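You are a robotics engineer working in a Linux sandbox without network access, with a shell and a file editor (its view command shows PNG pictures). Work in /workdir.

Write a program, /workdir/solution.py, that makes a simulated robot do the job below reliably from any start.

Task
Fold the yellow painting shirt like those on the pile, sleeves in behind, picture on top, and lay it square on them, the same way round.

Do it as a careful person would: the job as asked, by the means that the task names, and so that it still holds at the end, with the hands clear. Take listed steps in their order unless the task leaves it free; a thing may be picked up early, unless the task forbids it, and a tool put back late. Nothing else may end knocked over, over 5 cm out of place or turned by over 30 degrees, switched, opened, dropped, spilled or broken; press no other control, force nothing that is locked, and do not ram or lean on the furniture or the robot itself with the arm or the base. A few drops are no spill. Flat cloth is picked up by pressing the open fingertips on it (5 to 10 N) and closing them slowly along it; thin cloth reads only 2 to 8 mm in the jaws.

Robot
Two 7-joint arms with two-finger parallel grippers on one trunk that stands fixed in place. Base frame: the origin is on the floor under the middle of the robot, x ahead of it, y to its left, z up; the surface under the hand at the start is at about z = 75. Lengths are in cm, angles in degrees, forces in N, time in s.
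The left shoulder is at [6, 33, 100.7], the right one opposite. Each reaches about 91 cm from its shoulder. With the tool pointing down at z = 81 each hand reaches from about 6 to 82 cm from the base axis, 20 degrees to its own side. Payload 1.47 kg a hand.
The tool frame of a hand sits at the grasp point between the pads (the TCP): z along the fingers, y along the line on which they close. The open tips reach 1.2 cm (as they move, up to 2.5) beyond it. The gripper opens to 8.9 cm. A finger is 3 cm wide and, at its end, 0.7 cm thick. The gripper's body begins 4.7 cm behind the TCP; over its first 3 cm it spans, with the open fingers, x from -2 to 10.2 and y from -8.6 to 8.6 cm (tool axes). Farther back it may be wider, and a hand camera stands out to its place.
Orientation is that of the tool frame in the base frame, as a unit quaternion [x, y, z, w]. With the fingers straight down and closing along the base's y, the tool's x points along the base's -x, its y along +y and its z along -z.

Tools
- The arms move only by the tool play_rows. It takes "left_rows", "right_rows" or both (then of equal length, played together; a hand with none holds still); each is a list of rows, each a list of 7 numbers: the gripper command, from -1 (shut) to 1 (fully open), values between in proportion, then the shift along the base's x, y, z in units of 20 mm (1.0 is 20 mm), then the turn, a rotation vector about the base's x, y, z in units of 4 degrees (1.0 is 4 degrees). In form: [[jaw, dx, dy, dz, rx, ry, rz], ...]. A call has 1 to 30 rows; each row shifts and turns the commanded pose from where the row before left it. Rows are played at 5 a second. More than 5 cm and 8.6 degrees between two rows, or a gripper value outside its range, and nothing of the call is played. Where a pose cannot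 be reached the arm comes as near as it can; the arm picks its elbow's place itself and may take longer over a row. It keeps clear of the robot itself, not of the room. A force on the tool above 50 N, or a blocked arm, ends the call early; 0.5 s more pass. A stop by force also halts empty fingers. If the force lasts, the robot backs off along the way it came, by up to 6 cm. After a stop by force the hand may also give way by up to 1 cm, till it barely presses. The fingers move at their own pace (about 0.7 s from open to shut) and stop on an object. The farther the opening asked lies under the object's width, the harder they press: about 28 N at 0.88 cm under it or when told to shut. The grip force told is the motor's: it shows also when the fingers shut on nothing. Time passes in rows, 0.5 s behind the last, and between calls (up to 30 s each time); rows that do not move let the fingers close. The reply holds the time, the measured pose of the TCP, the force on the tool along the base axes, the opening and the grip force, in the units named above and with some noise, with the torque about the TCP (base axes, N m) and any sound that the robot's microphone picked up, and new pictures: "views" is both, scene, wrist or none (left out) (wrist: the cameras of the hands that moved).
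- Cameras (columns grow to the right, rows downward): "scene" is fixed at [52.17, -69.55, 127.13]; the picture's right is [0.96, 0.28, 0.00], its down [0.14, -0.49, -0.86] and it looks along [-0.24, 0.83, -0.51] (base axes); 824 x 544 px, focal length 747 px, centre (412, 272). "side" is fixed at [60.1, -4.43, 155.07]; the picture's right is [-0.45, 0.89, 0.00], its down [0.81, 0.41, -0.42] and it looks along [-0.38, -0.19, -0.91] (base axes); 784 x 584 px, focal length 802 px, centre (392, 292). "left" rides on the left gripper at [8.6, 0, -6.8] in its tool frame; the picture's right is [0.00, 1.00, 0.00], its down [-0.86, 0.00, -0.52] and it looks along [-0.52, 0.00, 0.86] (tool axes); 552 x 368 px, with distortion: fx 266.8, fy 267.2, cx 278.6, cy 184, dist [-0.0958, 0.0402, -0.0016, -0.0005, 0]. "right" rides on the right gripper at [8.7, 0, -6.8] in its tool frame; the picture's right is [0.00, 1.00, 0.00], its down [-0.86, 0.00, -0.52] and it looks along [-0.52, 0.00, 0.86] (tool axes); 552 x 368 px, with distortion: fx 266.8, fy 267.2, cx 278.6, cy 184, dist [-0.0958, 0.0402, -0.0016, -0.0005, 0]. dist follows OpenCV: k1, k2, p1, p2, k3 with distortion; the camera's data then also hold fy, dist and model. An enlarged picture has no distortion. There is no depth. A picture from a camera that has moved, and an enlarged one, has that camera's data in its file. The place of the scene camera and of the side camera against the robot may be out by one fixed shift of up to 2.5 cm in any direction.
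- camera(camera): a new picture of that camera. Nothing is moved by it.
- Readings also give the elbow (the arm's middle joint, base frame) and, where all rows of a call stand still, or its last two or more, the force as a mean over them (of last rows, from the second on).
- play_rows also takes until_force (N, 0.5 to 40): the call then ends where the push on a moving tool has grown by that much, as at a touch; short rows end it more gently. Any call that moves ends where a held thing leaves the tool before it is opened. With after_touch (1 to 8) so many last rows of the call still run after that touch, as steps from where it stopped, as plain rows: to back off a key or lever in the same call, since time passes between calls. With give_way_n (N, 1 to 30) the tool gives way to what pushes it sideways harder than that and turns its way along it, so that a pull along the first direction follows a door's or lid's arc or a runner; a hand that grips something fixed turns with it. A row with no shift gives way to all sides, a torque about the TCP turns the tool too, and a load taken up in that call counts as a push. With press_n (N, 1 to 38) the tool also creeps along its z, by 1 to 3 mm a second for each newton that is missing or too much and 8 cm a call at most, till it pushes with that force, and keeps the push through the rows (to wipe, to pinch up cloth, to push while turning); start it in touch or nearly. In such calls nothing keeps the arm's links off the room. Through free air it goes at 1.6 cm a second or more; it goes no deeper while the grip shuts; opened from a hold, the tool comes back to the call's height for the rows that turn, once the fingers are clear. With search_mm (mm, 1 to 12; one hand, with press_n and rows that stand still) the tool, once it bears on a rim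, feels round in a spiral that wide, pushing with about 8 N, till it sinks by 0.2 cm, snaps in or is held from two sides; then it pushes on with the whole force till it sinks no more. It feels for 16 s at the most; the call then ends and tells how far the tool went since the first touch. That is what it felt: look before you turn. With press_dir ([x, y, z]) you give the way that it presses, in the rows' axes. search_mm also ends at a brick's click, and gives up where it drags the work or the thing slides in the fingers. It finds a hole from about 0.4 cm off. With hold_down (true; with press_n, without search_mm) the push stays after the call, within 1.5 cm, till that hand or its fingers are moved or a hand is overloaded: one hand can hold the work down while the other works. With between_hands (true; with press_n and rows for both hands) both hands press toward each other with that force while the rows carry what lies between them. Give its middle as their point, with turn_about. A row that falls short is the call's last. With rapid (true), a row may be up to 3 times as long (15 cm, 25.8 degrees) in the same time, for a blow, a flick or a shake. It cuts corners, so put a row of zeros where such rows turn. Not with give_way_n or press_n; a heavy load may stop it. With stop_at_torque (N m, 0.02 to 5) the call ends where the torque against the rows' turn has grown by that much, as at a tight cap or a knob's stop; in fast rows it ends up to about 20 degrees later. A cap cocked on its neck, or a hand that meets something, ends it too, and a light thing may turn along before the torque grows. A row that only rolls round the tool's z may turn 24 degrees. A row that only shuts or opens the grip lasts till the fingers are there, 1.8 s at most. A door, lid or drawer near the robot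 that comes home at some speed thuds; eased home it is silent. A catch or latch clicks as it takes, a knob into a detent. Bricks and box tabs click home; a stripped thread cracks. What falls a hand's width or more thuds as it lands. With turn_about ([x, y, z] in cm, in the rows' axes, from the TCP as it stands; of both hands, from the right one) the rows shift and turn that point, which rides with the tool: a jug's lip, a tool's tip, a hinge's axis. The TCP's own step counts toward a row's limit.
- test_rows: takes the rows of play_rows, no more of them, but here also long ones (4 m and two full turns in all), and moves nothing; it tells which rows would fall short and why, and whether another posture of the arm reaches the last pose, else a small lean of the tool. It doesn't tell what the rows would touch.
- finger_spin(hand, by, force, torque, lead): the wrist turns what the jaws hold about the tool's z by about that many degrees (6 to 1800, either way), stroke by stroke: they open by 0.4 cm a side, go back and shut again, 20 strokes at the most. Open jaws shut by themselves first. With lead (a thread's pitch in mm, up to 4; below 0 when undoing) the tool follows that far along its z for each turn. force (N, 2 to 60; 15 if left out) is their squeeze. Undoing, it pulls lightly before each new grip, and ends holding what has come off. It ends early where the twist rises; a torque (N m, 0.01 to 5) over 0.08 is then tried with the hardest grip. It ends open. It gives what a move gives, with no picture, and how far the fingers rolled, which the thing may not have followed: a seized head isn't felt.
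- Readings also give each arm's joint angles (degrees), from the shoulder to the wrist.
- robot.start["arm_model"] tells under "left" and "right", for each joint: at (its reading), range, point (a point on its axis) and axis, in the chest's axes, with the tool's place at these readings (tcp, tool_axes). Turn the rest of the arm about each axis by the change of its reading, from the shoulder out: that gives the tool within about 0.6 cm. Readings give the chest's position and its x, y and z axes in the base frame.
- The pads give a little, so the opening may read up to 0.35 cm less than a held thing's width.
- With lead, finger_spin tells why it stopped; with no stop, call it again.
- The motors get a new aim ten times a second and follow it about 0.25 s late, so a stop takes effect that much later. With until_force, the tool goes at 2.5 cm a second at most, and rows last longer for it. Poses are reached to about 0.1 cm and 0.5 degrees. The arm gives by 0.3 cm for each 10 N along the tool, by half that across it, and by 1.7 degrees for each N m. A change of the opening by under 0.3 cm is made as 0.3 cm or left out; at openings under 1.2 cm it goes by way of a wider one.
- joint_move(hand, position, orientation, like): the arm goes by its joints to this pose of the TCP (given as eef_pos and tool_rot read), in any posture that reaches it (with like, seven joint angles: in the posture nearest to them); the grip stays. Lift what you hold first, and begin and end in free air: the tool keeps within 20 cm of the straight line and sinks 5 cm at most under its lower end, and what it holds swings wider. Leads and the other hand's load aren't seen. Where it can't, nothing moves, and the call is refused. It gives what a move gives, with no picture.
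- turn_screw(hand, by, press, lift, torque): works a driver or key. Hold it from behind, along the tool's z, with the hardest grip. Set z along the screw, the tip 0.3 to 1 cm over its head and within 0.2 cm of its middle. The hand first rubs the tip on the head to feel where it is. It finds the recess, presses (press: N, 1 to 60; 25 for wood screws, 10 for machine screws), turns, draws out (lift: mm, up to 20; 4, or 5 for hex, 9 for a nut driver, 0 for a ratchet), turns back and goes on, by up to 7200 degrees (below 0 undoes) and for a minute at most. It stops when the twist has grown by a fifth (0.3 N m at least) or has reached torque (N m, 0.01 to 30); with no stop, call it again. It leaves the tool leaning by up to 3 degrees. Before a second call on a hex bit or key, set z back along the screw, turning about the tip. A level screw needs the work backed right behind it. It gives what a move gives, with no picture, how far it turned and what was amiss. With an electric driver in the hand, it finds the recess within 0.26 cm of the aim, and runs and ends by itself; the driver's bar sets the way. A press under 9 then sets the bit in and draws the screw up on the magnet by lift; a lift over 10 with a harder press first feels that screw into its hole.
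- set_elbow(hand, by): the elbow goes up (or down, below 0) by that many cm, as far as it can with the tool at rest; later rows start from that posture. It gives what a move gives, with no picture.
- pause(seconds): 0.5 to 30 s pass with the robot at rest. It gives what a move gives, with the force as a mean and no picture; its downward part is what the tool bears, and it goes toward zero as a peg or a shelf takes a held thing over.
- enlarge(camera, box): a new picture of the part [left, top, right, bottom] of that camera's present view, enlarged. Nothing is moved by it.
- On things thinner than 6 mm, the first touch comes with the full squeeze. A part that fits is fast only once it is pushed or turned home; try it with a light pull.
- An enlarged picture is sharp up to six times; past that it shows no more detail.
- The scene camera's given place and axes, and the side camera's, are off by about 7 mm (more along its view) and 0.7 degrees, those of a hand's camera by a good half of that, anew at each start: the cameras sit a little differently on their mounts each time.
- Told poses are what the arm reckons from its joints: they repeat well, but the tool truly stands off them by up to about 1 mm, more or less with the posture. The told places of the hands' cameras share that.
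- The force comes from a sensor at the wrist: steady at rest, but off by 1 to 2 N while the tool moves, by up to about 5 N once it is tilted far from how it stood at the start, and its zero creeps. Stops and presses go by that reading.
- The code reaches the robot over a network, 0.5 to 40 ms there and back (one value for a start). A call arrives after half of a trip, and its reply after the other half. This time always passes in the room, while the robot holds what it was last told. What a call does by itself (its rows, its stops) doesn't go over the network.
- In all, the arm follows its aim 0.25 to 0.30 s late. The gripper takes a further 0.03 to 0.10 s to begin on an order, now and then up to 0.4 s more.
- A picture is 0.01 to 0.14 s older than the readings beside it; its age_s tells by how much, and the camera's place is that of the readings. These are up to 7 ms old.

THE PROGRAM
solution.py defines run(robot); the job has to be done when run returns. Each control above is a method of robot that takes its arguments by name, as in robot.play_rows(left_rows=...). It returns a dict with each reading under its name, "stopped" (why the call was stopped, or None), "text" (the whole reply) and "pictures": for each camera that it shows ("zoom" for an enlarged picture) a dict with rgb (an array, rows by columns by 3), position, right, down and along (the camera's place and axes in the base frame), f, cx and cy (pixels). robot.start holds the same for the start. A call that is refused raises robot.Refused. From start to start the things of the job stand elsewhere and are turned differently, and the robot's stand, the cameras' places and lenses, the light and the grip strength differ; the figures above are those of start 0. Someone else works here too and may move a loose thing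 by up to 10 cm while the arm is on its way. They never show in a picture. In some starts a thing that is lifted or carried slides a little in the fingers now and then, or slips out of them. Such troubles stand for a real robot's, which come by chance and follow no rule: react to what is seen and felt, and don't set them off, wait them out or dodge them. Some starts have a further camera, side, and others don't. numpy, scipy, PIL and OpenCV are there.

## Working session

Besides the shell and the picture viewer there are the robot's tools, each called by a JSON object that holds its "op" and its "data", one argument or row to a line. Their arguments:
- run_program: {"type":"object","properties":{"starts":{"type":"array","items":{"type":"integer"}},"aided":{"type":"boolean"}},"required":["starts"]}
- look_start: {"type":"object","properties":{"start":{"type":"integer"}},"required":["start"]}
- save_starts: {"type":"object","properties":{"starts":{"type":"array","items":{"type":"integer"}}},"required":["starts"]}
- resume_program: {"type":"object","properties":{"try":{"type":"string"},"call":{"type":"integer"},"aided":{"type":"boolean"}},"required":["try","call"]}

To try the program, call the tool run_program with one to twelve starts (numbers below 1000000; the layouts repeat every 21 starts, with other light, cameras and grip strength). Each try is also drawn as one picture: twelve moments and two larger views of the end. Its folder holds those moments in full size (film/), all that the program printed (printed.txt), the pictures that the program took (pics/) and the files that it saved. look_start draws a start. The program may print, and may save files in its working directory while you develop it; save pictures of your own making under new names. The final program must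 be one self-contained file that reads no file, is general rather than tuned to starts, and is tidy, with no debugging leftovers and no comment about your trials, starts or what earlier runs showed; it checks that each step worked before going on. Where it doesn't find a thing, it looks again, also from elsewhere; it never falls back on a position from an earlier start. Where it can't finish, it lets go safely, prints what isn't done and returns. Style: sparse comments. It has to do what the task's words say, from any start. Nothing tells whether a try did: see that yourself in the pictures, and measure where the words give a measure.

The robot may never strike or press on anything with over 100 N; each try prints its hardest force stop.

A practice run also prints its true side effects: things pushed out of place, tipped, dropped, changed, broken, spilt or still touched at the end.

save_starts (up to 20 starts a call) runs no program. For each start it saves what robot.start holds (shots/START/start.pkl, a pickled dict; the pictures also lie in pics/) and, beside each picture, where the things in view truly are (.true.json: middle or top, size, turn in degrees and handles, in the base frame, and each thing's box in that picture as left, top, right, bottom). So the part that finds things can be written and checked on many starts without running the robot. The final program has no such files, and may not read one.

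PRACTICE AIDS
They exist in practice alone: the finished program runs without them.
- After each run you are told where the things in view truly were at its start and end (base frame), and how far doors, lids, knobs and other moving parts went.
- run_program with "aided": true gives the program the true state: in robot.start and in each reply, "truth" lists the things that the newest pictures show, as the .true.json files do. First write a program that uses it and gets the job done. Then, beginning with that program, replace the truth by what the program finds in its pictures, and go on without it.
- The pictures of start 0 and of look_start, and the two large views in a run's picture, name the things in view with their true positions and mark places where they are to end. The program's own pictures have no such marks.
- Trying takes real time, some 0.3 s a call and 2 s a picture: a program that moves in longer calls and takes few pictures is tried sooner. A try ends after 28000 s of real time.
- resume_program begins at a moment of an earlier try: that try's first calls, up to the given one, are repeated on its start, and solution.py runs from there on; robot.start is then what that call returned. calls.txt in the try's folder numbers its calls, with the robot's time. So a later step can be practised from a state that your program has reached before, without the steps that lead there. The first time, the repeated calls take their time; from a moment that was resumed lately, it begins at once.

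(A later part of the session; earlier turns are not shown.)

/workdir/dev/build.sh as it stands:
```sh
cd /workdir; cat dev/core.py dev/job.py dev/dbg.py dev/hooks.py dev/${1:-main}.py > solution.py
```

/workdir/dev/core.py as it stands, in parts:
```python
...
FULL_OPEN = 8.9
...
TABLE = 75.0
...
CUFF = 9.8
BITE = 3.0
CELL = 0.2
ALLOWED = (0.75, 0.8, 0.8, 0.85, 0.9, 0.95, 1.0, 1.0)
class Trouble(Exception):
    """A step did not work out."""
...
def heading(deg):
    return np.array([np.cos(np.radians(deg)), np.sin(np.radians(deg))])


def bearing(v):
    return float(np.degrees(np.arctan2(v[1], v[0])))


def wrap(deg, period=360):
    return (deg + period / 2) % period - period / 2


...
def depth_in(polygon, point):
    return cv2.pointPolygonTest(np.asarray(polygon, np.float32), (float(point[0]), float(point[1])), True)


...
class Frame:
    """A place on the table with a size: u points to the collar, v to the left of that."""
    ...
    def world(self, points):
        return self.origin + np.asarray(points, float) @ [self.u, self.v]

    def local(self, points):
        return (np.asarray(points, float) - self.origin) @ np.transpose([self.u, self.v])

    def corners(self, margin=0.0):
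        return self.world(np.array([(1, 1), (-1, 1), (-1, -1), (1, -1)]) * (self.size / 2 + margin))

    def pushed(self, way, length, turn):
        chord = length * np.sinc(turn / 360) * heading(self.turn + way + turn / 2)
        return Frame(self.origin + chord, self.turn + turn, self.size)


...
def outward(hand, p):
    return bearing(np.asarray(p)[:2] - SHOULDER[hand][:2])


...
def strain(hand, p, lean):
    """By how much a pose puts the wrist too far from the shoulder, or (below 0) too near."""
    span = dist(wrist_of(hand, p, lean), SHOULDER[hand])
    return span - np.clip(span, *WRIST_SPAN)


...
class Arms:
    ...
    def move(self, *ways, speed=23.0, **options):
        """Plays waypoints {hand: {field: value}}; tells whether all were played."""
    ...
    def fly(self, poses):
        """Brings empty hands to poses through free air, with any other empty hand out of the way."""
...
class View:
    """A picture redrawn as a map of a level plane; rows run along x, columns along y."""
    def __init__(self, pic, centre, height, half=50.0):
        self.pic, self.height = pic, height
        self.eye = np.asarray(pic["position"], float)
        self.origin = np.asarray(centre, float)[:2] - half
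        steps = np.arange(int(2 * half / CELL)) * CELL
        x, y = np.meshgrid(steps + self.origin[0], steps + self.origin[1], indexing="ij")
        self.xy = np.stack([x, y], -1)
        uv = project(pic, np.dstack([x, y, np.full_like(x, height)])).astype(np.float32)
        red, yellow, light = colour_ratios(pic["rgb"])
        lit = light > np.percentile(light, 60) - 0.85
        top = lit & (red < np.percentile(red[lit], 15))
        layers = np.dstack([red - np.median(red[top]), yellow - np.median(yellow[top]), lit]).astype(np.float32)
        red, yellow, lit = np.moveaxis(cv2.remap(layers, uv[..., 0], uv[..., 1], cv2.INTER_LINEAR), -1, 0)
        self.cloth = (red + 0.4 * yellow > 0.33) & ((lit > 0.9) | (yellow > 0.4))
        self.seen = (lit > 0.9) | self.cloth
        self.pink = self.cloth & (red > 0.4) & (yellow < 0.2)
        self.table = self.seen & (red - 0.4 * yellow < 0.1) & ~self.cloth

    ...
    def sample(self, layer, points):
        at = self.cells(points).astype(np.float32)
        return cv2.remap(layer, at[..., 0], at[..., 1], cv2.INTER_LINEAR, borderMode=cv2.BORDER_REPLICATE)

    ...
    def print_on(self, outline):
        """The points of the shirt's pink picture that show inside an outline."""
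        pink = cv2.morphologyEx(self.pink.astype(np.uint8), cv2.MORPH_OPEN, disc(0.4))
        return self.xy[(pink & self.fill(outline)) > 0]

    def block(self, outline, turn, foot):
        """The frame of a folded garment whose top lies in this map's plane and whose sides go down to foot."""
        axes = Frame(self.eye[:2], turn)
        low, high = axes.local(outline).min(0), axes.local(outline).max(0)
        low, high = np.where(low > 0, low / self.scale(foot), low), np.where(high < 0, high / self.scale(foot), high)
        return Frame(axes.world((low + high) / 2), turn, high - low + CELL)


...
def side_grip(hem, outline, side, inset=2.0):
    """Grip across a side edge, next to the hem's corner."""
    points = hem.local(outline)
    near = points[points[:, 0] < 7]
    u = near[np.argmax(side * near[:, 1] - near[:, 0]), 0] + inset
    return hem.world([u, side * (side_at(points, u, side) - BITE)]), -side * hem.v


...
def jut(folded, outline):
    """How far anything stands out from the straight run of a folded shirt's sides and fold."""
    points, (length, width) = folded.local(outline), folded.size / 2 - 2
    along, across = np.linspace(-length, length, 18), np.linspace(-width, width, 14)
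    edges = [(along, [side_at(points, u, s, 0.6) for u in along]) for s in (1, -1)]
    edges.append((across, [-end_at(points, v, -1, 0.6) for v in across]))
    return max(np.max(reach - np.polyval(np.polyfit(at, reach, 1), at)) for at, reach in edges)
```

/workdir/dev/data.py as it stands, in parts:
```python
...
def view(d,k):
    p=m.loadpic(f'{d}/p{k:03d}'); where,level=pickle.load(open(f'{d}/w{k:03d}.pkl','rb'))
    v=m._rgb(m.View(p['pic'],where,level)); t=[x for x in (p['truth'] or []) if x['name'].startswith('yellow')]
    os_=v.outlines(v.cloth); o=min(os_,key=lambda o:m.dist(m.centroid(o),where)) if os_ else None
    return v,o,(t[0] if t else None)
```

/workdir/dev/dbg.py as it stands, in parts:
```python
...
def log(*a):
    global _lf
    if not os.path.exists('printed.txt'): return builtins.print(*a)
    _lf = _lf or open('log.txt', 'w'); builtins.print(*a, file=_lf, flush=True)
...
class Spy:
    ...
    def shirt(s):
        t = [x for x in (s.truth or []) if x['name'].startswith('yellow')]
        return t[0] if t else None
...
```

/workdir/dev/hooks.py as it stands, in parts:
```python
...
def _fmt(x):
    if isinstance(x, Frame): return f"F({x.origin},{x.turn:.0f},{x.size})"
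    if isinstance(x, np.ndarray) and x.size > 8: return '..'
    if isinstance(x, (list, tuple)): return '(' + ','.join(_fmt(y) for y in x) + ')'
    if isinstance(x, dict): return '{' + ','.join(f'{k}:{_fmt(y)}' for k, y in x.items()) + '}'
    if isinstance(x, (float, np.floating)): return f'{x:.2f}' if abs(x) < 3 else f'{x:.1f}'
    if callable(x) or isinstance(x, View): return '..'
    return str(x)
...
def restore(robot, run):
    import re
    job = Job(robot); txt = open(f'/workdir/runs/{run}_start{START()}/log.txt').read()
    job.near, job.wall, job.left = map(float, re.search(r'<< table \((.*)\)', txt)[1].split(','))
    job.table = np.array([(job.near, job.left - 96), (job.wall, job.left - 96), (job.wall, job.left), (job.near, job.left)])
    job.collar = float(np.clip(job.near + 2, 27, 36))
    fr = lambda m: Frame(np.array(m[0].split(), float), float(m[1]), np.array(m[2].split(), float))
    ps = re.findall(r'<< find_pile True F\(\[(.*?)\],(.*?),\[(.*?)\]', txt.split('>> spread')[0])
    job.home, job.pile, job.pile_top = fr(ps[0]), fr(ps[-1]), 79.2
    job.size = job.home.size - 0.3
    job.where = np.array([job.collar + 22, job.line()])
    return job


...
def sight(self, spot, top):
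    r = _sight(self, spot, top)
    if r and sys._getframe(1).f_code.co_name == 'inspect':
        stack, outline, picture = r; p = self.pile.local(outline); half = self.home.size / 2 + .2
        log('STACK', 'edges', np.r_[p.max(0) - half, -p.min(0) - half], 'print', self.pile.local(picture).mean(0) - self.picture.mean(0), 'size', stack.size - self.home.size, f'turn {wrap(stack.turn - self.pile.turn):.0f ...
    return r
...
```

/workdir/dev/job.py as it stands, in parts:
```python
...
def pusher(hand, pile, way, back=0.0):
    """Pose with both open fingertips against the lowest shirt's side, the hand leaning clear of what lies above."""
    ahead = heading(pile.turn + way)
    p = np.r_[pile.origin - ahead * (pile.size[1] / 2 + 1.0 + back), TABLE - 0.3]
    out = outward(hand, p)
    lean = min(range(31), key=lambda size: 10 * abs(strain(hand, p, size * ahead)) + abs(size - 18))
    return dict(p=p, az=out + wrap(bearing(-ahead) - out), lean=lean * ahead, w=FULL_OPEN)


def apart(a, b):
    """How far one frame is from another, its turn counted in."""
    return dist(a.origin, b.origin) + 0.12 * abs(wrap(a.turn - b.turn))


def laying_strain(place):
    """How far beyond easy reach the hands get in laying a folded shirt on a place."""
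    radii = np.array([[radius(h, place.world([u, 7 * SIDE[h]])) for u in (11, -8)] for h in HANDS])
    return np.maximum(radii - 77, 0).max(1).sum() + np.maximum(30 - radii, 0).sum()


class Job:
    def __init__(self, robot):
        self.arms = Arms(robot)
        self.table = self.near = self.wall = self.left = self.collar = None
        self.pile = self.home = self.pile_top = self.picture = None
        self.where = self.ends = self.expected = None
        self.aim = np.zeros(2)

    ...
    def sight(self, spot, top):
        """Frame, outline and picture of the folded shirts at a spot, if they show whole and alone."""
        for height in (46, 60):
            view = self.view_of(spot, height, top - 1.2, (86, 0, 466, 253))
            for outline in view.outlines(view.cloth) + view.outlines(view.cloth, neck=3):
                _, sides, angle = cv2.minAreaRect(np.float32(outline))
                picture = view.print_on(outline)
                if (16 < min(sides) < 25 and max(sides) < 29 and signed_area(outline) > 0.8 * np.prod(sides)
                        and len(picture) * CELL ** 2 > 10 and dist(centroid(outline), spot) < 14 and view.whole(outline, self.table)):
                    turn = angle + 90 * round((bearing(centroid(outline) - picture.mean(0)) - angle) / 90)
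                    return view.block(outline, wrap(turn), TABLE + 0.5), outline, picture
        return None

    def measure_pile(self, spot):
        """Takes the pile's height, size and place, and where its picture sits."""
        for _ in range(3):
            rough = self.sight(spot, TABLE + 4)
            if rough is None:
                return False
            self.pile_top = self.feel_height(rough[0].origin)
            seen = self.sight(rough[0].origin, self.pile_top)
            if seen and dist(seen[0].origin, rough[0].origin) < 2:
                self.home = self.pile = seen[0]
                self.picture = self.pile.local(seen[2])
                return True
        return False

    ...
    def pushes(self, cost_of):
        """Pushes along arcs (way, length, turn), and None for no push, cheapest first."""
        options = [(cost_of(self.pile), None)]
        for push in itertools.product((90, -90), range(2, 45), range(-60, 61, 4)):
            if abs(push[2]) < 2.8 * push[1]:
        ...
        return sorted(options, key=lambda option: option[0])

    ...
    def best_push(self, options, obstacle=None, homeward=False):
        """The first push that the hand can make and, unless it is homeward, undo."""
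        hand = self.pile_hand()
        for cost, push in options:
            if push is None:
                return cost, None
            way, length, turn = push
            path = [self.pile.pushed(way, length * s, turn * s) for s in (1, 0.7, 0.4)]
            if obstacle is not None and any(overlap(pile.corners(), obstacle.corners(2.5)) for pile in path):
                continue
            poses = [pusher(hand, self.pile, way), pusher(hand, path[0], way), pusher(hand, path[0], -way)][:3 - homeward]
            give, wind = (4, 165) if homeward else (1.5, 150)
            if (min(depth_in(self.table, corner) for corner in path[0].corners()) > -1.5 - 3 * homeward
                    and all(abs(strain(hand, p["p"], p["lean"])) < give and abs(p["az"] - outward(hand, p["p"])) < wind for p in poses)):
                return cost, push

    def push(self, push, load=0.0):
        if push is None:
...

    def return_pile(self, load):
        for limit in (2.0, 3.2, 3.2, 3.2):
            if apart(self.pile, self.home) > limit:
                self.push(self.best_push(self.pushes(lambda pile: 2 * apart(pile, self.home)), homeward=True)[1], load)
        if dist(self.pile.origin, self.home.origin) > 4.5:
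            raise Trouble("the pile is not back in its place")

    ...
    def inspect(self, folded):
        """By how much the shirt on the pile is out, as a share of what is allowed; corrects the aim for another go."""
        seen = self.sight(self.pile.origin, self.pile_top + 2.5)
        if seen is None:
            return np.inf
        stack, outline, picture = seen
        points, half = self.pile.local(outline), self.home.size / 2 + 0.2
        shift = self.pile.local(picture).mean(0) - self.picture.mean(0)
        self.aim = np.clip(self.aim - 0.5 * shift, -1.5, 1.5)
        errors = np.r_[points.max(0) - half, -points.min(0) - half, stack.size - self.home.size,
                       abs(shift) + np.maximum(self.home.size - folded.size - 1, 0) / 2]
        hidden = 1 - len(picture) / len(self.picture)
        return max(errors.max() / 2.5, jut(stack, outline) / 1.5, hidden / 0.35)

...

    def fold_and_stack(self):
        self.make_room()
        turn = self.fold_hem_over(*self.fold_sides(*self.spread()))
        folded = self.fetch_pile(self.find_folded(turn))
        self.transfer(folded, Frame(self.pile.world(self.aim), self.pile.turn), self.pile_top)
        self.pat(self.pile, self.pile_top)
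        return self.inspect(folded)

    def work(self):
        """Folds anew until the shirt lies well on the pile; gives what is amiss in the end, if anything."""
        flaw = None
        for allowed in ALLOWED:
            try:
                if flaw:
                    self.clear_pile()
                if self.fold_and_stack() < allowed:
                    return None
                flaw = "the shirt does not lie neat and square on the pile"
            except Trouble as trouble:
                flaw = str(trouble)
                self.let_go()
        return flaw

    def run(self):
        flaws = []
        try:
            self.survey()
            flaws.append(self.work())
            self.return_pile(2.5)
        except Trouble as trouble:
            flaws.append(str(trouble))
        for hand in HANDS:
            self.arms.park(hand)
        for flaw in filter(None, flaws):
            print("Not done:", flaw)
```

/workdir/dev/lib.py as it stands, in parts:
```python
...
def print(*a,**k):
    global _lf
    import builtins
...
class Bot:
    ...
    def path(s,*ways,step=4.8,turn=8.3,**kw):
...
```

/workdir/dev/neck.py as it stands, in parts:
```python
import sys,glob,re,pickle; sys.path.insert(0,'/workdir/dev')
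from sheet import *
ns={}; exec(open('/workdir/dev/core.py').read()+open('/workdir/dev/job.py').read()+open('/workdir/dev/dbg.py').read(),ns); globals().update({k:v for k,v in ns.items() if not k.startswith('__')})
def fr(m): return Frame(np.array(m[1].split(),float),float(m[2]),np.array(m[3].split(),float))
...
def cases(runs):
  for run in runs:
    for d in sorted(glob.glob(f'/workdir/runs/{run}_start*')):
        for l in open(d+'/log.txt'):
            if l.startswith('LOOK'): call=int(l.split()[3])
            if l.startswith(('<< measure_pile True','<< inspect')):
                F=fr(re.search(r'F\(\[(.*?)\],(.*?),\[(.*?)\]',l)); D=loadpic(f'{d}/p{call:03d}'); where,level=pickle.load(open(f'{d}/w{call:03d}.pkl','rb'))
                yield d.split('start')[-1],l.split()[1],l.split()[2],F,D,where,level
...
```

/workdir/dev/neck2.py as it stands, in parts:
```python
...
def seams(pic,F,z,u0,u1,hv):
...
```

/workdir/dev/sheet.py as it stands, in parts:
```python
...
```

```bash
cd /workdir; cat > dev/pushes.py <<'E'
import sys; sys.path.insert(0,'/workdir/dev')
from neck import *
for run in sys.argv[1:]:
  for d in sorted(glob.glob(f'/workdir/runs/{run}_start*')):
    prev=None;push=None
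    for l in open(d+'/log.txt'):
        if l.startswith('>> push') and 'None' not in l: push=eval(l.split(' ',4)[4].strip().replace('))','),0)'))
        if l.startswith(('<< find_pile','<< inspect','<< measure_pile')):
            F=fr(re.search(r'F\(\[(.*?)\],(.*?),\[(.*?)\]',l)); T=eval(l[l.index(' [(')+1:]) if ' [(' in l else []
            rel=None
            if len(T)==2:
                G=Frame(T[0][0][:2],T[0][1]); rel=np.r_[G.local(T[1][0][:2]),T[1][1]-T[0][1]]
            if push and prev is not None and prev[1] is not None and rel is not None:
                way,ln,tn=push[0]; P=prev[0]; ls=[np.linalg.norm(pusher('right',P.pushed(way,ln*s,tn*s),way)['lean']) for s in (0,.5,1)]
                dv=rel-prev[1]; print(d.split('start')[-1],push,np.round(ls),'rel',prev[1],'->',rel,'err',prev[2].local(P.origin), '<<<<' if dv[1]*way<-50 else '')
            push=None; prev=(F,rel,G if rel is not None else None)
E
python3 dev/pushes.py 048 049 051
```

```text
21 ((90, 16, 16), 0) [18. 18. 18.] rel [ 1.  -0.1 -3. ] -> [1.1 0.7 0. ] err [ 0.2 -0.1] 
24 ((-90, 14, -20), 0) [18. 18. 16.] rel [ 0.7  0.1 -3. ] -> [ 1.3  0.7 -2. ] err [-0.4  0.1] 
24 ((90, 16, 40), 0) [0. 0. 0.] rel [ 1.3  0.7 -2. ] -> [ 0.4 -0.2 -1. ] err [-0.2  0.1] <<<<
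25 ((90, 22, 0), 0) [18. 18. 18.] rel [ 1.3  0.7 -3. ] -> [1.1 0.8 0. ] err [ 0.3 -0.2] 
27 ((90, 19, 36), 0) [18. 18. 18.] rel [ 0.9 -0.1 -3. ] -> [ 0.6 -0.2  0. ] err [-0.4 -0.4] 
27 ((-90, 18, -36), 2.5) [18. 18. 18.] rel [ 0.6 -0.2  0. ] -> [ 0.9 -0.7 -1. ] err [-0.6 -0.3] 
29 ((90, 23, 12), 0) [18. 18. 18.] rel [ 1.  -0.2 -3. ] -> [ 1.   0.7 -1. ] err [ 0.  -0.3] 
31 ((-90, 12, 12), 0) [18. 18. 18.] rel [ 0.7  0.7 -3. ] -> [ 1.1  0.  -3. ] err [ 0.1 -0.1] 
33 ((90, 26, 20), 0) [ 1. 18. 18.] rel [ 1.2  1.  -3. ] -> [ 0.7 -0.2 -2. ] err [-0.  -0.2] <<<<
35 ((90, 10, 0), 0) [18. 18. 18.] rel [ 1.2  0.8 -2. ] -> [ 0.9  0.2 -1. ] err [ 0.4 -0.2] <<<<
37 ((90, 43, 60), 0) [17.  8. 18.] rel [ 0.6  0.8 -3. ] -> [ 0.4 -0.1  0. ] err [-0.2  0.2] <<<<
41 ((-90, 3, 0), 0) [18. 18. 18.] rel [ 0.7  0.2 -2. ] -> [ 0.6  0.1 -3. ] err [-0.4  0.6] 
26 ((90, 11, 0), 0) [18. 18. 18.] rel [ 1.3  1.  -2. ] -> [ 1.1  0.4 -1. ] err [-0.6  0.6] <<<<
26 ((-90, 11, -4), 2.5) [18. 18. 18.] rel [ 1.1  0.4 -1. ] -> [ 1.1  0.5 -1. ] err [-0.6  0.4] 
30 ((90, 8, 8), 0) [18. 18. 18.] rel [ 1.   0.1 -3. ] -> [ 0.9 -0.1 -2. ] err [0.6 0.2] 
32 ((90, 11, 24), 0) [18. 18. 18.] rel [ 0.8  0.3 -2. ] -> [ 1.2  0.6 -2. ] err [0.5 0.8] 
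32 ((-90, 11, -28), 2.5) [18. 18. 18.] rel [ 1.1  0.6 -2. ] -> [ 0.9 -0.1 -2. ] err [0.8 0.4] 
34 ((90, 14, 0), 0) [16. 18. 18.] rel [ 0.8  0.1 -2. ] -> [ 0.7 -0.2 -1. ] err [0.2 0.2] 
34 ((-90, 6, 0), 0) [18. 18. 18.] rel [ 0.6 -0.1 -1. ] -> [ 0.7 -0.3 -1. ] err [0.2 0.3] 
34 ((90, 4, 0), 0) [18. 18. 18.] rel [ 0.7 -0.3 -1. ] -> [ 0.7 -0.1 -1. ] err [0.  0.2] 
36 ((90, 10, 0), 0) [18. 18. 18.] rel [ 1.2  0.5 -3. ] -> [ 0.8  0.  -1. ] err [0.7 0.2] 
36 ((-90, 10, -4), 2.5) [18. 18. 18.] rel [ 0.8  0.  -1. ] -> [ 1.   0.2 -1. ] err [0.4 0.4] 
38 ((90, 11, 0), 0) [18. 18. 18.] rel [ 1.3  0.8 -3. ] -> [ 1.2  0.8 -1. ] err [0.4 0.2] 
38 ((-90, 11, -4), 2.5) [18. 18. 18.] rel [ 1.2  0.8 -1. ] -> [ 1.1  0.4 -1. ] err [0.4 0.3] 
39 ((90, 18, 4), 0) [18. 18. 18.] rel [ 1.   0.1 -3. ] -> [ 1.2  0.3 -1. ] err [-0.2 -0.1] 
39 ((-90, 17, 0), 0) [18. 18. 18.] rel [ 1.2  0.3 -1. ] -> [1.3 0.2 0. ] err [-0.3  0. ] 
42 ((90, 17, 16), 0) [18. 18. 18.] rel [ 1. -0. -3.] -> [ 1.2  0.6 -1. ] err [0.3 0.1] 
44 ((90, 16, 16), 0) [18. 18. 18.] rel [ 1.2  0.8 -3. ] -> [ 0.7 -0.2 -1. ] err [-0.4  0.1] <<<<
44 ((-90, 16, -20), 2.5) [18. 18. 18.] rel [ 0.7 -0.2 -1. ] -> [ 1.1  0.3 -1. ] err [-0.5  0. ] 
58 ((90, 36, 60), 0) [18.  5. 17.] rel [ 0.6  0.8 -3. ] -> [ 0.4 -0.1 -1. ] err [-0.1  0.5] <<<<
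58 ((-90, 36, -60), 2.5) [18. 18. 14.] rel [ 0.4 -0.1 -1. ] -> [0.9 2.5 9. ] err [-0.1  0.4] <<<<
45 ((-90, 13, -28), 0) [18. 15.  0.] rel [ 0.8  0.2 -3. ] -> [ 1.3  0.7 -2. ] err [0.5 0.2] 
45 ((90, 17, 44), 0) [18.  0.  0.] rel [ 1.3  0.7 -2. ] -> [ 0.4 -0.2 -2. ] err [0.3 0.3] <<<<
45 ((-90, 17, -44), 0) [18. 18.  4.] rel [ 0.4 -0.2 -1. ] -> [0.9 0.3 0. ] err [0.4 0. ] 
45 ((90, 17, 44), 0) [18.  0.  0.] rel [1.  0.3 0. ] -> [ 0.3 -0.   0. ] err [0.4 0.1] 
45 ((-90, 19, -36), 0) [18. 18. 18.] rel [ 0.3 -0.1  0. ] -> [ 0.9 -0.1  0. ] err [0.4 0. ] 
46 ((90, 22, 0), 0) [18. 18. 18.] rel [ 1.3  0.7 -3. ] -> [1.1 0.8 0. ] err [0.2 0.1] 
46 ((-90, 22, -4), 2.5) [18. 18. 18.] rel [1.1 0.8 0. ] -> [ 1.   0.2 -1. ] err [ 0.2 -0. ] 
48 ((90, 20, 36), 0) [18. 18. 18.] rel [ 0.9 -0.1 -3. ] -> [ 0.6 -0.2  0. ] err [ 0.3 -0.6] 
48 ((-90, 19, -36), 2.5) [18. 18. 18.] rel [ 0.6 -0.2  0. ] -> [ 0.8 -0.9 -1. ] err [-0.1 -0.8] 
50 ((90, 20, 20), 0) [18. 18. 18.] rel [ 1.  -0.2 -3. ] -> [1.1 0.4 0. ] err [ 0.  -0.2] 
50 ((-90, 5, 0), 0) [18. 18. 18.] rel [ 1.1  0.4 -1. ] -> [1.1 0.4 0. ] err [-0.2 -0. ] 
50 ((90, 5, 0), 0) [18. 18. 18.] rel [1.1 0.4 0. ] -> [1.1 0.4 0. ] err [-0.4 -0.2] 
50 ((-90, 19, -20), 2.5) [18. 18. 18.] rel [1.1 0.5 0. ] -> [1.2 1.3 3. ] err [-0.1 -0.2] <<<<
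51 ((90, 6, 12), 0) [18. 18. 18.] rel [ 1.   0.1 -3. ] -> [ 1.1  0.3 -1. ] err [0.3 0.2] 
51 ((-90, 6, -12), 2.5) [18. 18. 18.] rel [ 1.1  0.3 -1. ] -> [ 0.9 -0.3 -2. ] err [0.1 0.3] 
52 ((-90, 12, 16), 0) [18. 18. 18.] rel [ 0.7  0.7 -3. ] -> [ 1.1 -0.6 -2. ] err [-0.2  0.2] 
52 ((90, 12, -16), 2.5) [18. 18. 18.] rel [ 1.1 -0.4 -3. ] -> [ 0.8 -0.1 -1. ] err [0.1 0.4] 
54 ((90, 26, 20), 0) [ 0. 18. 18.] rel [ 1.2  1.  -3. ] -> [ 0.6 -0.2 -2. ] err [ 0.5 -0.2] <<<<
54 ((-90, 25, -28), 2.5) [18. 18. 18.] rel [ 0.6 -0.2 -2. ] -> [ 1.3  0.7 -2. ] err [ 0.4 -0.3] <<<<
55 ((90, 13, 0), 0) [16. 18. 18.] rel [ 0.8  0.1 -2. ] -> [ 0.7 -0.1 -1. ] err [-0.1  0.3] 
55 ((-90, 13, -4), 2.5) [18. 18. 18.] rel [ 0.7 -0.1 -1. ] -> [ 0.7 -0.2 -1. ] err [0.1 0.5] 
56 ((90, 9, 0), 0) [18. 18. 18.] rel [ 1.2  0.8 -2. ] -> [ 1.   0.1 -1. ] err [0.1 0.8] <<<<
56 ((-90, 7, 0), 0) [18. 18. 18.] rel [ 1.1  0.1 -2. ] -> [ 1.1  0.  -1. ] err [0.  0.9] 
56 ((90, 4, 0), 0) [18. 18. 18.] rel [ 1.1  0.  -1. ] -> [ 0.9 -0.2 -1. ] err [0.1 0.9] 
56 ((-90, 6, 0), 0) [18. 18. 18.] rel [ 0.9 -0.2  0. ] -> [ 1.  -0.2 -1. ] err [0.2 0.9] 
62 ((-90, 3, 0), 0) [18. 18. 18.] rel [ 0.7  0.2 -2. ] -> [ 0.7  0.2 -2. ] err [-0.3  0.4] 
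```

```bash
cd /workdir; python3 - <<'E'
p='dev/job.py'; s=open(p).read()
def rep(a,b):
    global s
    assert s.count(a)==1,(s.count(a),a); s=s.replace(a,b)
rep('''        self.pile = self.home = self.pile_top = self.picture = None''','''        self.pile = self.home = self.pile_top = self.picture = self.neckline = None''')
rep('''"""Frame, outline and picture of the folded shirts at a spot, if they show whole and alone."""''','''"""Frame, outline and view of the folded shirts at a spot, if they show whole and alone."""''')
rep('''TABLE + 0.5), outline, picture''','''TABLE + 0.5), outline, view''')
rep('''"""Takes the pile's height, size and place, and where its picture sits."""''','''"""Takes the pile's height, size and place, and where its picture and its collar sit."""''')
rep('''                self.home = self.pile = seen[0]
                self.picture = self.pile.local(seen[2])
''','''                self.home, outline, view = seen
                self.pile, self.picture = self.home, self.home.local(view.print_on(outline))
                self.neckline = view.seams(self.home)
''')
rep('''        stack, outline, picture = seen
        points, half = self.pile.local(outline), self.home.size / 2 + 0.2
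''','''        stack, outline, view = seen
        points, picture, half = self.pile.local(outline), view.print_on(outline), self.home.size / 2 + 0.2
        match = cv2.matchTemplate(view.seams(self.pile, 4), self.neckline, cv2.TM_CCOEFF_NORMED)
        off_middle = abs(np.argmax(match.max(0)) * CELL - 4)
''')
rep('''stack.size - self.home.size,
''','''stack.size - self.home.size, off_middle,
''')
rep('jut(stack, outline) / 1.5,','jut(stack, outline) / 1.2,')
open(p,'w').write(s)
p='dev/core.py'; s=open(p).read()
rep('''        layers = np.dstack([red - np.median(red[top]), yellow - np.median(yellow[top]), lit]).astype(np.float32)
        red, yellow, lit = np.moveaxis(''','''        layers = np.dstack([red - np.median(red[top]), yellow - np.median(yellow[top]), lit, light]).astype(np.float32)
        red, yellow, lit, self.light = np.moveaxis(''')
rep('''    def block(self''','''    def seams(self, folded, margin=0):
        """The fine lines where the front of a folded shirt's collar belongs."""
        grid = np.mgrid[4 - margin:9 + margin:CELL, -5.6 - margin:5.6 + margin:CELL]
        light = self.sample(self.light, folded.world(np.moveaxis(grid, 0, -1)))
        return np.clip(cv2.GaussianBlur(light, (0, 0), 1.2) - cv2.GaussianBlur(light, (0, 0), 4), -0.06, 0.06)

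    def block(self''')
rep('''    near = points[points[:, 0] < 7]
    u = near[np.argmax(side * near[:, 1] - near[:, 0]), 0] + inset''','''    u = points[np.argmax(side * points[:, 1] - points[:, 0] - 99 * (points[:, 0] > 7)), 0] + inset''')
open(p,'w').write(s)
p='dev/hooks.py'; s=open(p).read()
rep('''        stack, outline, picture = r; p =''','''        stack, outline, view = r; picture = view.print_on(outline)
        col = np.argmax(cv2.matchTemplate(view.seams(self.pile, 4), self.neckline, cv2.TM_CCOEFF_NORMED).max(0)) * CELL - 4; p =''')
rep("""area {len(picture) / len(self.picture):.2f}')""","""area {len(picture) / len(self.picture):.2f} collar {col:.1f}')""")
open(p,'w').write(s)
E
cat > dev/neck3.py <<'E'
import sys; sys.path.insert(0,'/workdir/dev')
from neck import *
E=[]
for s,kind,score,F,D,where,level in cases(sys.argv[1:]):
    v=View(D['pic'],where,level)
    if kind=='measure_pile': T=v.seams(F); continue
    t=[t for t in D['truth'] if t['name'].startswith('yel')][0]; n=F.local(t['neck'][:2])
    E.append((np.argmax(cv2.matchTemplate(v.seams(F,4),T,cv2.TM_CCOEFF_NORMED).max(0))*CELL-4,n[1]))
E=np.array(E); print(E.T, np.std(E[:,0]-E[:,1]))
E
python3 dev/neck3.py 049 051
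cat > dev/e5.py <<'E'

@guarded
def run(robot):
    j = Job(robot); arms = j.arms; hand = 'right'
    j.table = np.array([(35, -85), (110, -85), (110, 11), (35, 11.)])
    j.pile = Frame([64.8, -28.2], 36, [21.9, 18.1]); way, length, turn = -90, 36, -60
    start = pusher(hand, j.pile, way, back=3)
    arms.fly({hand: dict(start, p=start["p"] + [0, 0, 16])})
    arms.move({hand: dict(by=[0, 0, -10])})
    arms.move({hand: dict(z=start["p"][2])}, speed=5, until_force=6)
    path = [j.pile.pushed(way, length * s, turn * s) for s in np.linspace(0, 1, int(length / 1.8) + 2)]
    arms.move({hand: pusher(hand, path[0], way), "speed": 6})
    for k in range(1, len(path), 3):
        arms.move(*[{hand: pusher(hand, pile, way), "rows": 1} for pile in path[k:k + 3]])
        P = path[min(k + 2, len(path) - 1)]
        cv2.imwrite(f'h{k:02d}.jpg', arms.picture(hand, (96, 100, 456, 368))['rgb'][..., ::-1])
        log('AT', _fmt(P), pusher(hand, P, way)['lean'], [(P.local(t['centre'][:2]), round(t['yaw'] + 90 - P.turn)) for t in robot.truth if t['name'].startswith('folded')], P.local(robot.shirt()['neck'][:2]))
E
sh dev/build.sh e5
```

```text
[[ 2.   1.2  0.   0.8 -1.6 -1.  -0.8  0.6  0.2 -1.4  3.6 -1.  -2.6  1.  -0.8 -0.8  0.  -1.2 -0.8 -1.6  1.4 -0.2  1.   0.6  1.2  0.6 -2.6  4.  -1.4  2.   2.8 -1.4]
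 [ 0.9  1.1 -0.1  0.8 -1.6 -0.7 -0.6 -0.5 -0.2 -1.1  3.3 -0.4 -2.4  0.5 -0.9  0.5  0.1 -0.8 -0.6 -1.5  1.4 -1.2  1.   0.2  0.7  1.  -2.4  3.5 -1.8  2.3  1.6 -0.6]] 0.5503511570744847
```

{"op": "resume_program", "data": {
  "try": "runs/049_start58",
  "call": 157,
  "aided": true
}}

```text
start 58: the program ran to its end; ended at 346 s after 18 calls; force stops 0; side effects: smock pile is still touched; picture: runs/052_start58/film.png
truly, at the start (base frame, cm): yellow painting shirt middle [67.2, -29.5, 77.6], its own corners (two of the hem, then the upper outer ends) [[69.0, -30.0, 75.1], [65.0, -24.6, 75.1], [62.5, -21.2, 75.5], [74.5, -36.1, 75.1]], the middle of its top edge [66.0, -18.1, 75.1], 24% lying open; folded painting shirt middle [67.0, -63.3, 78.1], turned -116.0 degrees; folded painting shirt middle [67.9, -62.9, 76.0], turned -119.0 degrees
truly, at the end (base frame, cm): yellow painting shirt middle [66.3, -61.7, 80.5], its own corners (two of the hem, then the upper outer ends) [[76.7, -61.4, 79.7], [73.5, -70.9, 79.5], [71.8, -64.5, 80.5], [71.7, -57.3, 80.3]], the middle of its top edge [75.7, -66.6, 79.3], 28% lying open; folded painting shirt middle [68.2, -62.2, 76.0], turned -115.0 degrees; folded painting shirt middle [67.7, -62.2, 78.1], turned -114.0 degrees
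```

```bash
cd /workdir; cut -c1-200 runs/052_start58/log.txt; python3 dev/sheet.py pics/a.png 4 350 runs/052_start58/h*.jpg
```

```text
#1 fly t=332.0(+2.8,11r) R=1 |r [ 56.8 -17.   93. ] e=0.1 F[-0.6  0.7  0.6] w=8.88 J[-5,13,31,111,-29,58,-85] 
#2 run t=333.1(+1.1,3r) R=2 |r [ 56.7 -17.   83. ] e=0.1 F[-0.7 -0.3  0.9] w=8.88 J[-2,22,27,116,-39,47,-75] 
#3 run t=336.1(+3.0,6r) R=3 |r [ 56.8 -17.   77. ] e=0.1 F[ 0.  -0.3  0.4] w=8.88 J[-1,30,25,116,-47,42,-68] 
#4 run t=337.3(+1.2,3r) R=4 |r [ 58.4 -19.5  77. ] e=0.1 F[-0.6 -0.2  0.7] w=8.88 J[-3,31,24,114,-47,42,-72] 
#5 run t=338.4(+1.1,3r) R=9 |r [ 62.6 -22.9  77.2] e=0.2 F[-1.9  1.8  5.8] w=8.96 J[-4,36,22,105,-44,46,-71] 
AT F([ 67.5 -32.6],27,[21.9 18.1]) [  8.3 -16. ] [(array([ 0.4, -0.3]), -2), (array([-0.2,  0.1]), -1)] [ 8.8 -0.6]
#7 run t=339.6(+1.2,3r) R=15 |r [ 66.  -27.   77.2] e=0.2 F[-1.1  2.9  5.8] w=8.96 J[-5,40,19,96,-42,49,-71] 
AT F([ 69.5 -37.3],19,[21.9 18.1]) [  5.8 -17. ] [(array([0.6, 0.2]), 0), (array([-0.3,  0.2]), 1)] [ 8.8 -0.2]
#9 run t=340.9(+1.3,3r) R=21 |r [ 69.  -31.8  77. ] e=0.1 F[-2.3  2.6  6.1] w=8.92 J[-6,46,17,87,-38,54,-70] 
AT F([ 70.8 -42.3],10,[21.9 18.1]) [  3.2 -17.7] [(array([0.5, 0.5]), 0), (array([-0.5, -0.1]), 1)] [ 8.5 -0.5]
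#11 run t=342.1(+1.2,3r) R=27 |r [ 71.  -36.7  76.9] e=0.2 F[0.  1.6 5.7] w=8.96 J[-8,51,15,77,-35,58,-70] 
AT F([ 71.4 -47.4],2,[21.9 18.1]) [  0.5 -18. ] [(array([ 0.1, -0. ]), -1), (array([-0.9, -0.1]), -1)] [ 8.2 -0.7]
#13 run t=343.3(+1.2,3r) R=33 |r [ 72.3 -41.8  76.9] e=0.2 F[0.  1.5 4. ] w=9.0 J[-10,56,13,68,-32,63,-69] 
AT F([ 71.1 -52.5],-7,[21.9 18.1]) [ -2.1 -17.9] [(array([-0.1, -0.7]), -2), (array([-0.9,  0. ]), -1)] [ 8.1 -0.6]
#15 run t=344.5(+1.2,3r) R=39 |r [ 73.  -47.1  77.1] e=0.1 F[-0.2  1.2  2.9] w=8.96 J[-12,61,10,58,-30,68,-68] 
AT F([ 70.1 -57.6],-15,[21.9 18.1]) [ -4.8 -17.4] [(array([-0.1, -0.2]), -2), (array([-0.9,  0.1]), -1)] [ 8.2 -0.6]
#17 run t=345.7(+1.2,3r) R=44 |r [ 72.7 -52.6  77.1] e=0.1 F[0.7 1.5 3.4] w=8.96 J[-18,62,11,56,-26,66,-68] 
AT F([ 68.4 -62.4],-24,[21.9 18.1]) [ -5.7 -12.8] [(array([-0.3,  0.1]), -1), (array([-0.7, -0.1]), 0)] [ 8.4 -0.9]
```

View /workdir/pics/a.png

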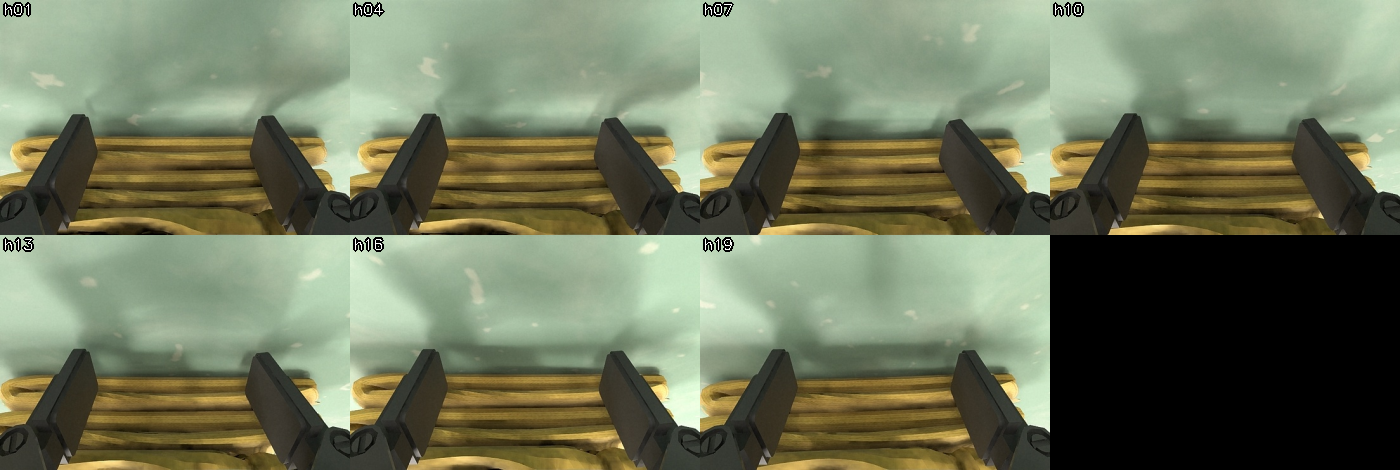

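```bash
cd /workdir; cat > dev/e5.py <<'E'

VAR = [18, .3]
def pusher(hand, pile, way, back=0.0):
    ahead = heading(pile.turn + way)
    p = np.r_[pile.origin - ahead * (pile.size[1] / 2 + 1.0 + back), TABLE - VAR[1]]
    out = outward(hand, p)
    lean = min(range(31), key=lambda size: 10 * abs(strain(hand, p, size * ahead)) + abs(size - VAR[0]))
    return dict(p=p, az=out + wrap(bearing(-ahead) - out), lean=lean * ahead, w=FULL_OPEN)
@guarded
def run(robot):
    j = Job(robot); arms = j.arms
    j.table = np.array([(35, -85), (110, -85), (110, 11), (35, 11.)]); j.pile_top = 79.2
    j.pile = Frame([64.8, -28.2], 36, [21.9, 18.1]); j.home = Frame([67.1, -62.8], -27, [21.9, 18.1])
    def tell(tag):
        P = sorted([t for t in robot.truth if t['name'].startswith('folded')], key=lambda t: -t['centre'][2])
        if len(P) < 2: return log('AT', tag, 'no truth')
        G = Frame(P[0]['centre'][:2], P[0]['yaw'] + 90)
        log('AT', tag, VAR, _fmt(G), 'low', G.local(P[1]['centre'][:2]), P[1]['yaw'] - P[0]['yaw'], 'neck', G.local(robot.shirt()['neck'][:2]), 'mid', G.local(robot.shirt()['centre'][:2]))
    for v in VARS:
        VAR[:] = v
        j.push(j.best_push(j.pushes(lambda pile: 2 * apart(pile, j.home)), homeward=True)[1], 2.5); tell('home')
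        j.push(j.best_push(j.pushes(lambda pile: 0.6 * laying_strain(pile)))[1], 2.5); tell('fetch')
VARS = [(14, .6)] * 3 + [(18, .6)] * 2 + [(18, .3)] * 3
E
sh dev/build.sh e5
```

```text
(no output)
```

{"op": "resume_program", "data": {
  "try": "runs/049_start58",
  "call": 157,
  "aided": true
}}

```text
start 58: the program ran to its end; ended at 383 s after 20 calls; force stops 0; side effects: none; picture: runs/053_start58/film.png
truly, at the start (base frame, cm): yellow painting shirt middle [67.2, -29.5, 77.6], its own corners (two of the hem, then the upper outer ends) [[69.0, -30.0, 75.1], [65.0, -24.6, 75.1], [62.5, -21.2, 75.5], [74.5, -36.1, 75.1]], the middle of its top edge [66.0, -18.1, 75.1], 24% lying open; folded painting shirt middle [67.0, -63.3, 78.1], turned -116.0 degrees; folded painting shirt middle [67.9, -62.9, 76.0], turned -119.0 degrees
truly, at the end (base frame, cm): yellow painting shirt middle [68.9, -62.4, 80.5], its own corners (two of the hem, then the upper outer ends) [[79.3, -61.9, 79.7], [76.2, -71.5, 79.5], [74.4, -65.1, 80.5], [74.2, -57.9, 80.4]], the middle of its top edge [78.3, -67.1, 79.3], 28% lying open; folded painting shirt middle [70.2, -62.9, 78.1], turned -114.0 degrees; folded painting shirt middle [70.4, -63.1, 76.0], turned -115.0 degrees
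```

```bash
cd /workdir; grep -E '^AT|^>> push|STOP|Error' runs/053_start58/log.txt | cut -c1-200
```

```text
>> push call 0 ((-90,36,-60),2.50)
AT home [14, 0.6] F([ 68.6 -62.5],-25,[0. 0.]) low [0.4 0.2] -2.0 neck [ 9.  -0.4] mid [-1.5  0.1]
>> push call 6 ((90,42,60),2.50)
AT fetch [14, 0.6] F([ 64.8 -21.7],37,[0. 0.]) low [ 0.3 -0.1] -1.0 neck [ 9.1 -0.4] mid [-1.4  0.1]
>> push call 13 ((-90,43,-60),2.50)
AT home [14, 0.6] F([ 70.2 -62.9],-24,[0. 0.]) low [ 0.3 -0.1] -1.0 neck [ 9.1 -0.5] mid [-1.4 -0.1]
>> push call 20 (None,2.50)
AT fetch [14, 0.6] F([ 70.2 -62.9],-24,[0. 0.]) low [ 0.3 -0.1] -1.0 neck [ 9.1 -0.5] mid [-1.4 -0.1]
>> push call 20 (None,2.50)
AT home [14, 0.6] F([ 70.2 -62.9],-24,[0. 0.]) low [ 0.3 -0.1] -1.0 neck [ 9.1 -0.5] mid [-1.4 -0.1]
>> push call 20 (None,2.50)
AT fetch [14, 0.6] F([ 70.2 -62.9],-24,[0. 0.]) low [ 0.3 -0.1] -1.0 neck [ 9.1 -0.5] mid [-1.4 -0.1]
>> push call 20 (None,2.50)
AT home [18, 0.6] F([ 70.2 -62.9],-24,[0. 0.]) low [ 0.3 -0.1] -1.0 neck [ 9.1 -0.5] mid [-1.4 -0.1]
>> push call 20 (None,2.50)
AT fetch [18, 0.6] F([ 70.2 -62.9],-24,[0. 0.]) low [ 0.3 -0.1] -1.0 neck [ 9.1 -0.5] mid [-1.4 -0.1]
>> push call 20 (None,2.50)
AT home [18, 0.6] F([ 70.2 -62.9],-24,[0. 0.]) low [ 0.3 -0.1] -1.0 neck [ 9.1 -0.5] mid [-1.4 -0.1]
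>> push call 20 (None,2.50)
AT fetch [18, 0.6] F([ 70.2 -62.9],-24,[0. 0.]) low [ 0.3 -0.1] -1.0 neck [ 9.1 -0.5] mid [-1.4 -0.1]
>> push call 20 (None,2.50)
AT home [18, 0.3] F([ 70.2 -62.9],-24,[0. 0.]) low [ 0.3 -0.1] -1.0 neck [ 9.1 -0.5] mid [-1.4 -0.1]
>> push call 20 (None,2.50)
AT fetch [18, 0.3] F([ 70.2 -62.9],-24,[0. 0.]) low [ 0.3 -0.1] -1.0 neck [ 9.1 -0.5] mid [-1.4 -0.1]
>> push call 20 (None,2.50)
AT home [18, 0.3] F([ 70.2 -62.9],-24,[0. 0.]) low [ 0.3 -0.1] -1.0 neck [ 9.1 -0.5] mid [-1.4 -0.1]
>> push call 20 (None,2.50)
AT fetch [18, 0.3] F([ 70.2 -62.9],-24,[0. 0.]) low [ 0.3 -0.1] -1.0 neck [ 9.1 -0.5] mid [-1.4 -0.1]
>> push call 20 (None,2.50)
AT home [18, 0.3] F([ 70.2 -62.9],-24,[0. 0.]) low [ 0.3 -0.1] -1.0 neck [ 9.1 -0.5] mid [-1.4 -0.1]
>> push call 20 (None,2.50)
AT fetch [18, 0.3] F([ 70.2 -62.9],-24,[0. 0.]) low [ 0.3 -0.1] -1.0 neck [ 9.1 -0.5] mid [-1.4 -0.1]
```

```bash
cd /workdir; python3 - <<'E'
p='dev/job.py'; s=open(p).read()
def rep(a,b):
    global s
    assert s.count(a)==1,(s.count(a),a); s=s.replace(a,b)
rep('''+ 1.0 + back), TABLE - 0.3]
    out = outward(hand, p)
    lean = min(range(31), key=lambda size: 10 * abs(strain(hand, p, size * ahead)) + abs(size - 18))
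''','''+ 1.0 + back), TABLE - 1.0]
    out = outward(hand, p)
    lean = min(range(31), key=lambda size: 10 * abs(strain(hand, p, size * ahead)) + abs(size - 14))
    p[2] += 0.03 * lean + 0.18 * abs(strain(hand, p, lean * ahead))
''')
rep('''            poses = [pusher(hand, self.pile, way), pusher(hand, path[0], way), pusher(hand, path[0], -way)][:3 - homeward]
            give, wind = (4, 165) if homeward else (1.5, 150)
            if (min(depth_in(self.table, corner) for corner in path[0].corners()) > -1.5 - 3 * homeward
                    and all(abs(strain(hand, p["p"], p["lean"])) < give and abs(p["az"] - outward(hand, p["p"])) < wind for p in poses)):
                return cost, push
''','''            poses = [pusher(hand, self.pile, way), pusher(hand, path[0], way), pusher(hand, path[0], -way)]
            strains, wind, overhang = ((6, 4), 165, 4.5) if homeward else ((6, 1.5, 1.5), 150, 1.5)
            if (min(depth_in(self.table, corner) for corner in path[0].corners()) > -overhang
                    and all(abs(strain(hand, p["p"], p["lean"])) < most and abs(p["az"] - outward(hand, p["p"])) < wind
                            for p, most in zip(poses, strains))):
                return cost, push
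''')
rep('''    def fold_and_stack(self):
''','''    def fold_and_stack(self, allowed):
''')
rep('''        return self.inspect(folded)

    def work(self):''','''        if self.inspect(folded) > allowed:
            raise Trouble("the shirt does not lie neat and square on the pile")
        before = self.pile
        self.return_pile()
        if self.pile is not before and self.inspect(folded) > allowed + 0.15:
            raise Trouble("the pile came askew on its way back")

    def work(self):''')
rep('''                if self.fold_and_stack() < allowed:
                    return None
                flaw = "the shirt does not lie neat and square on the pile"
''','''                self.fold_and_stack(allowed)
                return None
''')
rep('''    def return_pile(self, load):
        for limit in (2.0, 3.2, 3.2, 3.2):
            if apart(self.pile, self.home) > limit:
                self.push(self.best_push(self.pushes(lambda pile: 2 * apart(pile, self.home)), homeward=True)[1], load)
''','''    def return_pile(self):
        for limit in (2.0, 3.2, 3.2, 3.2):
            if apart(self.pile, self.home) > limit:
                self.push(self.best_push(self.pushes(lambda pile: 2 * apart(pile, self.home)), homeward=True)[1], LOAD)
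''')
rep('''self.pile_top + 2.5)''','''self.pile_top + LOAD)''')
rep('''            flaws.append(self.work())
            self.return_pile(2.5)
''','''            flaws.append(self.work())
            if flaws[0]:
                self.return_pile()
''')
open(p,'w').write(s)
p='dev/core.py'; s=open(p).read()
rep('BITE = 3.0\n','LOAD = 2.5\nBITE = 3.0\n')
open(p,'w').write(s)
E
cat > dev/e5.py <<'E'

@guarded
def run(robot):
    j = Job(robot); arms = j.arms
    j.table = np.array([(35, -85), (110, -85), (110, 11), (35, 11.)]); j.pile_top = 79.2
    j.pile = Frame([64.8, -28.2], 36, [21.9, 18.1]); j.home = Frame([67.1, -62.8], -27, [21.9, 18.1])
    def tell(tag):
        P = sorted([t for t in robot.truth if t['name'].startswith('folded')], key=lambda t: -t['centre'][2])
        if len(P) < 2: return log('AT', tag, 'no truth')
        G = Frame(P[0]['centre'][:2], P[0]['yaw'] + 90)
        log('AT', tag, _fmt(G), 'low', G.local(P[1]['centre'][:2]), P[1]['yaw'] - P[0]['yaw'], 'neck', G.local(robot.shirt()['neck'][:2]), 'mid', G.local(robot.shirt()['centre'][:2]))
    for v in range(5):
        j.push(j.best_push(j.pushes(lambda pile: 2 * apart(pile, j.home)), homeward=True)[1], 2.5); tell('home')
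        j.push(j.best_push(j.pushes(lambda pile: 0.6 * laying_strain(pile)))[1], 2.5); tell('fetch')
E
sh dev/build.sh e5
```

```text
(no output)
```

{"op": "resume_program", "data": {
  "try": "runs/049_start58",
  "call": 157,
  "aided": true
}}

```text
start 58: the program ran to its end; ended at 459 s after 53 calls; force stops 0; side effects: smock pile was pushed out of place; picture: runs/054_start58/film.png
truly, at the start (base frame, cm): yellow painting shirt middle [67.2, -29.5, 77.6], its own corners (two of the hem, then the upper outer ends) [[69.0, -30.0, 75.1], [65.0, -24.6, 75.1], [62.5, -21.2, 75.5], [74.5, -36.1, 75.1]], the middle of its top edge [66.0, -18.1, 75.1], 24% lying open; folded painting shirt middle [67.0, -63.3, 78.1], turned -116.0 degrees; folded painting shirt middle [67.9, -62.9, 76.0], turned -119.0 degrees
truly, at the end (base frame, cm): yellow painting shirt middle [65.3, -20.2, 80.5], its own corners (two of the hem, then the upper outer ends) [[70.2, -10.9, 79.6], [76.9, -18.5, 79.5], [70.4, -16.7, 80.6], [64.0, -13.3, 80.4]], the middle of its top edge [74.2, -14.4, 79.3], 28% lying open; folded painting shirt middle [66.5, -19.3, 78.1], turned -54.0 degrees; folded painting shirt middle [66.7, -19.7, 76.0], turned -53.0 degrees
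```

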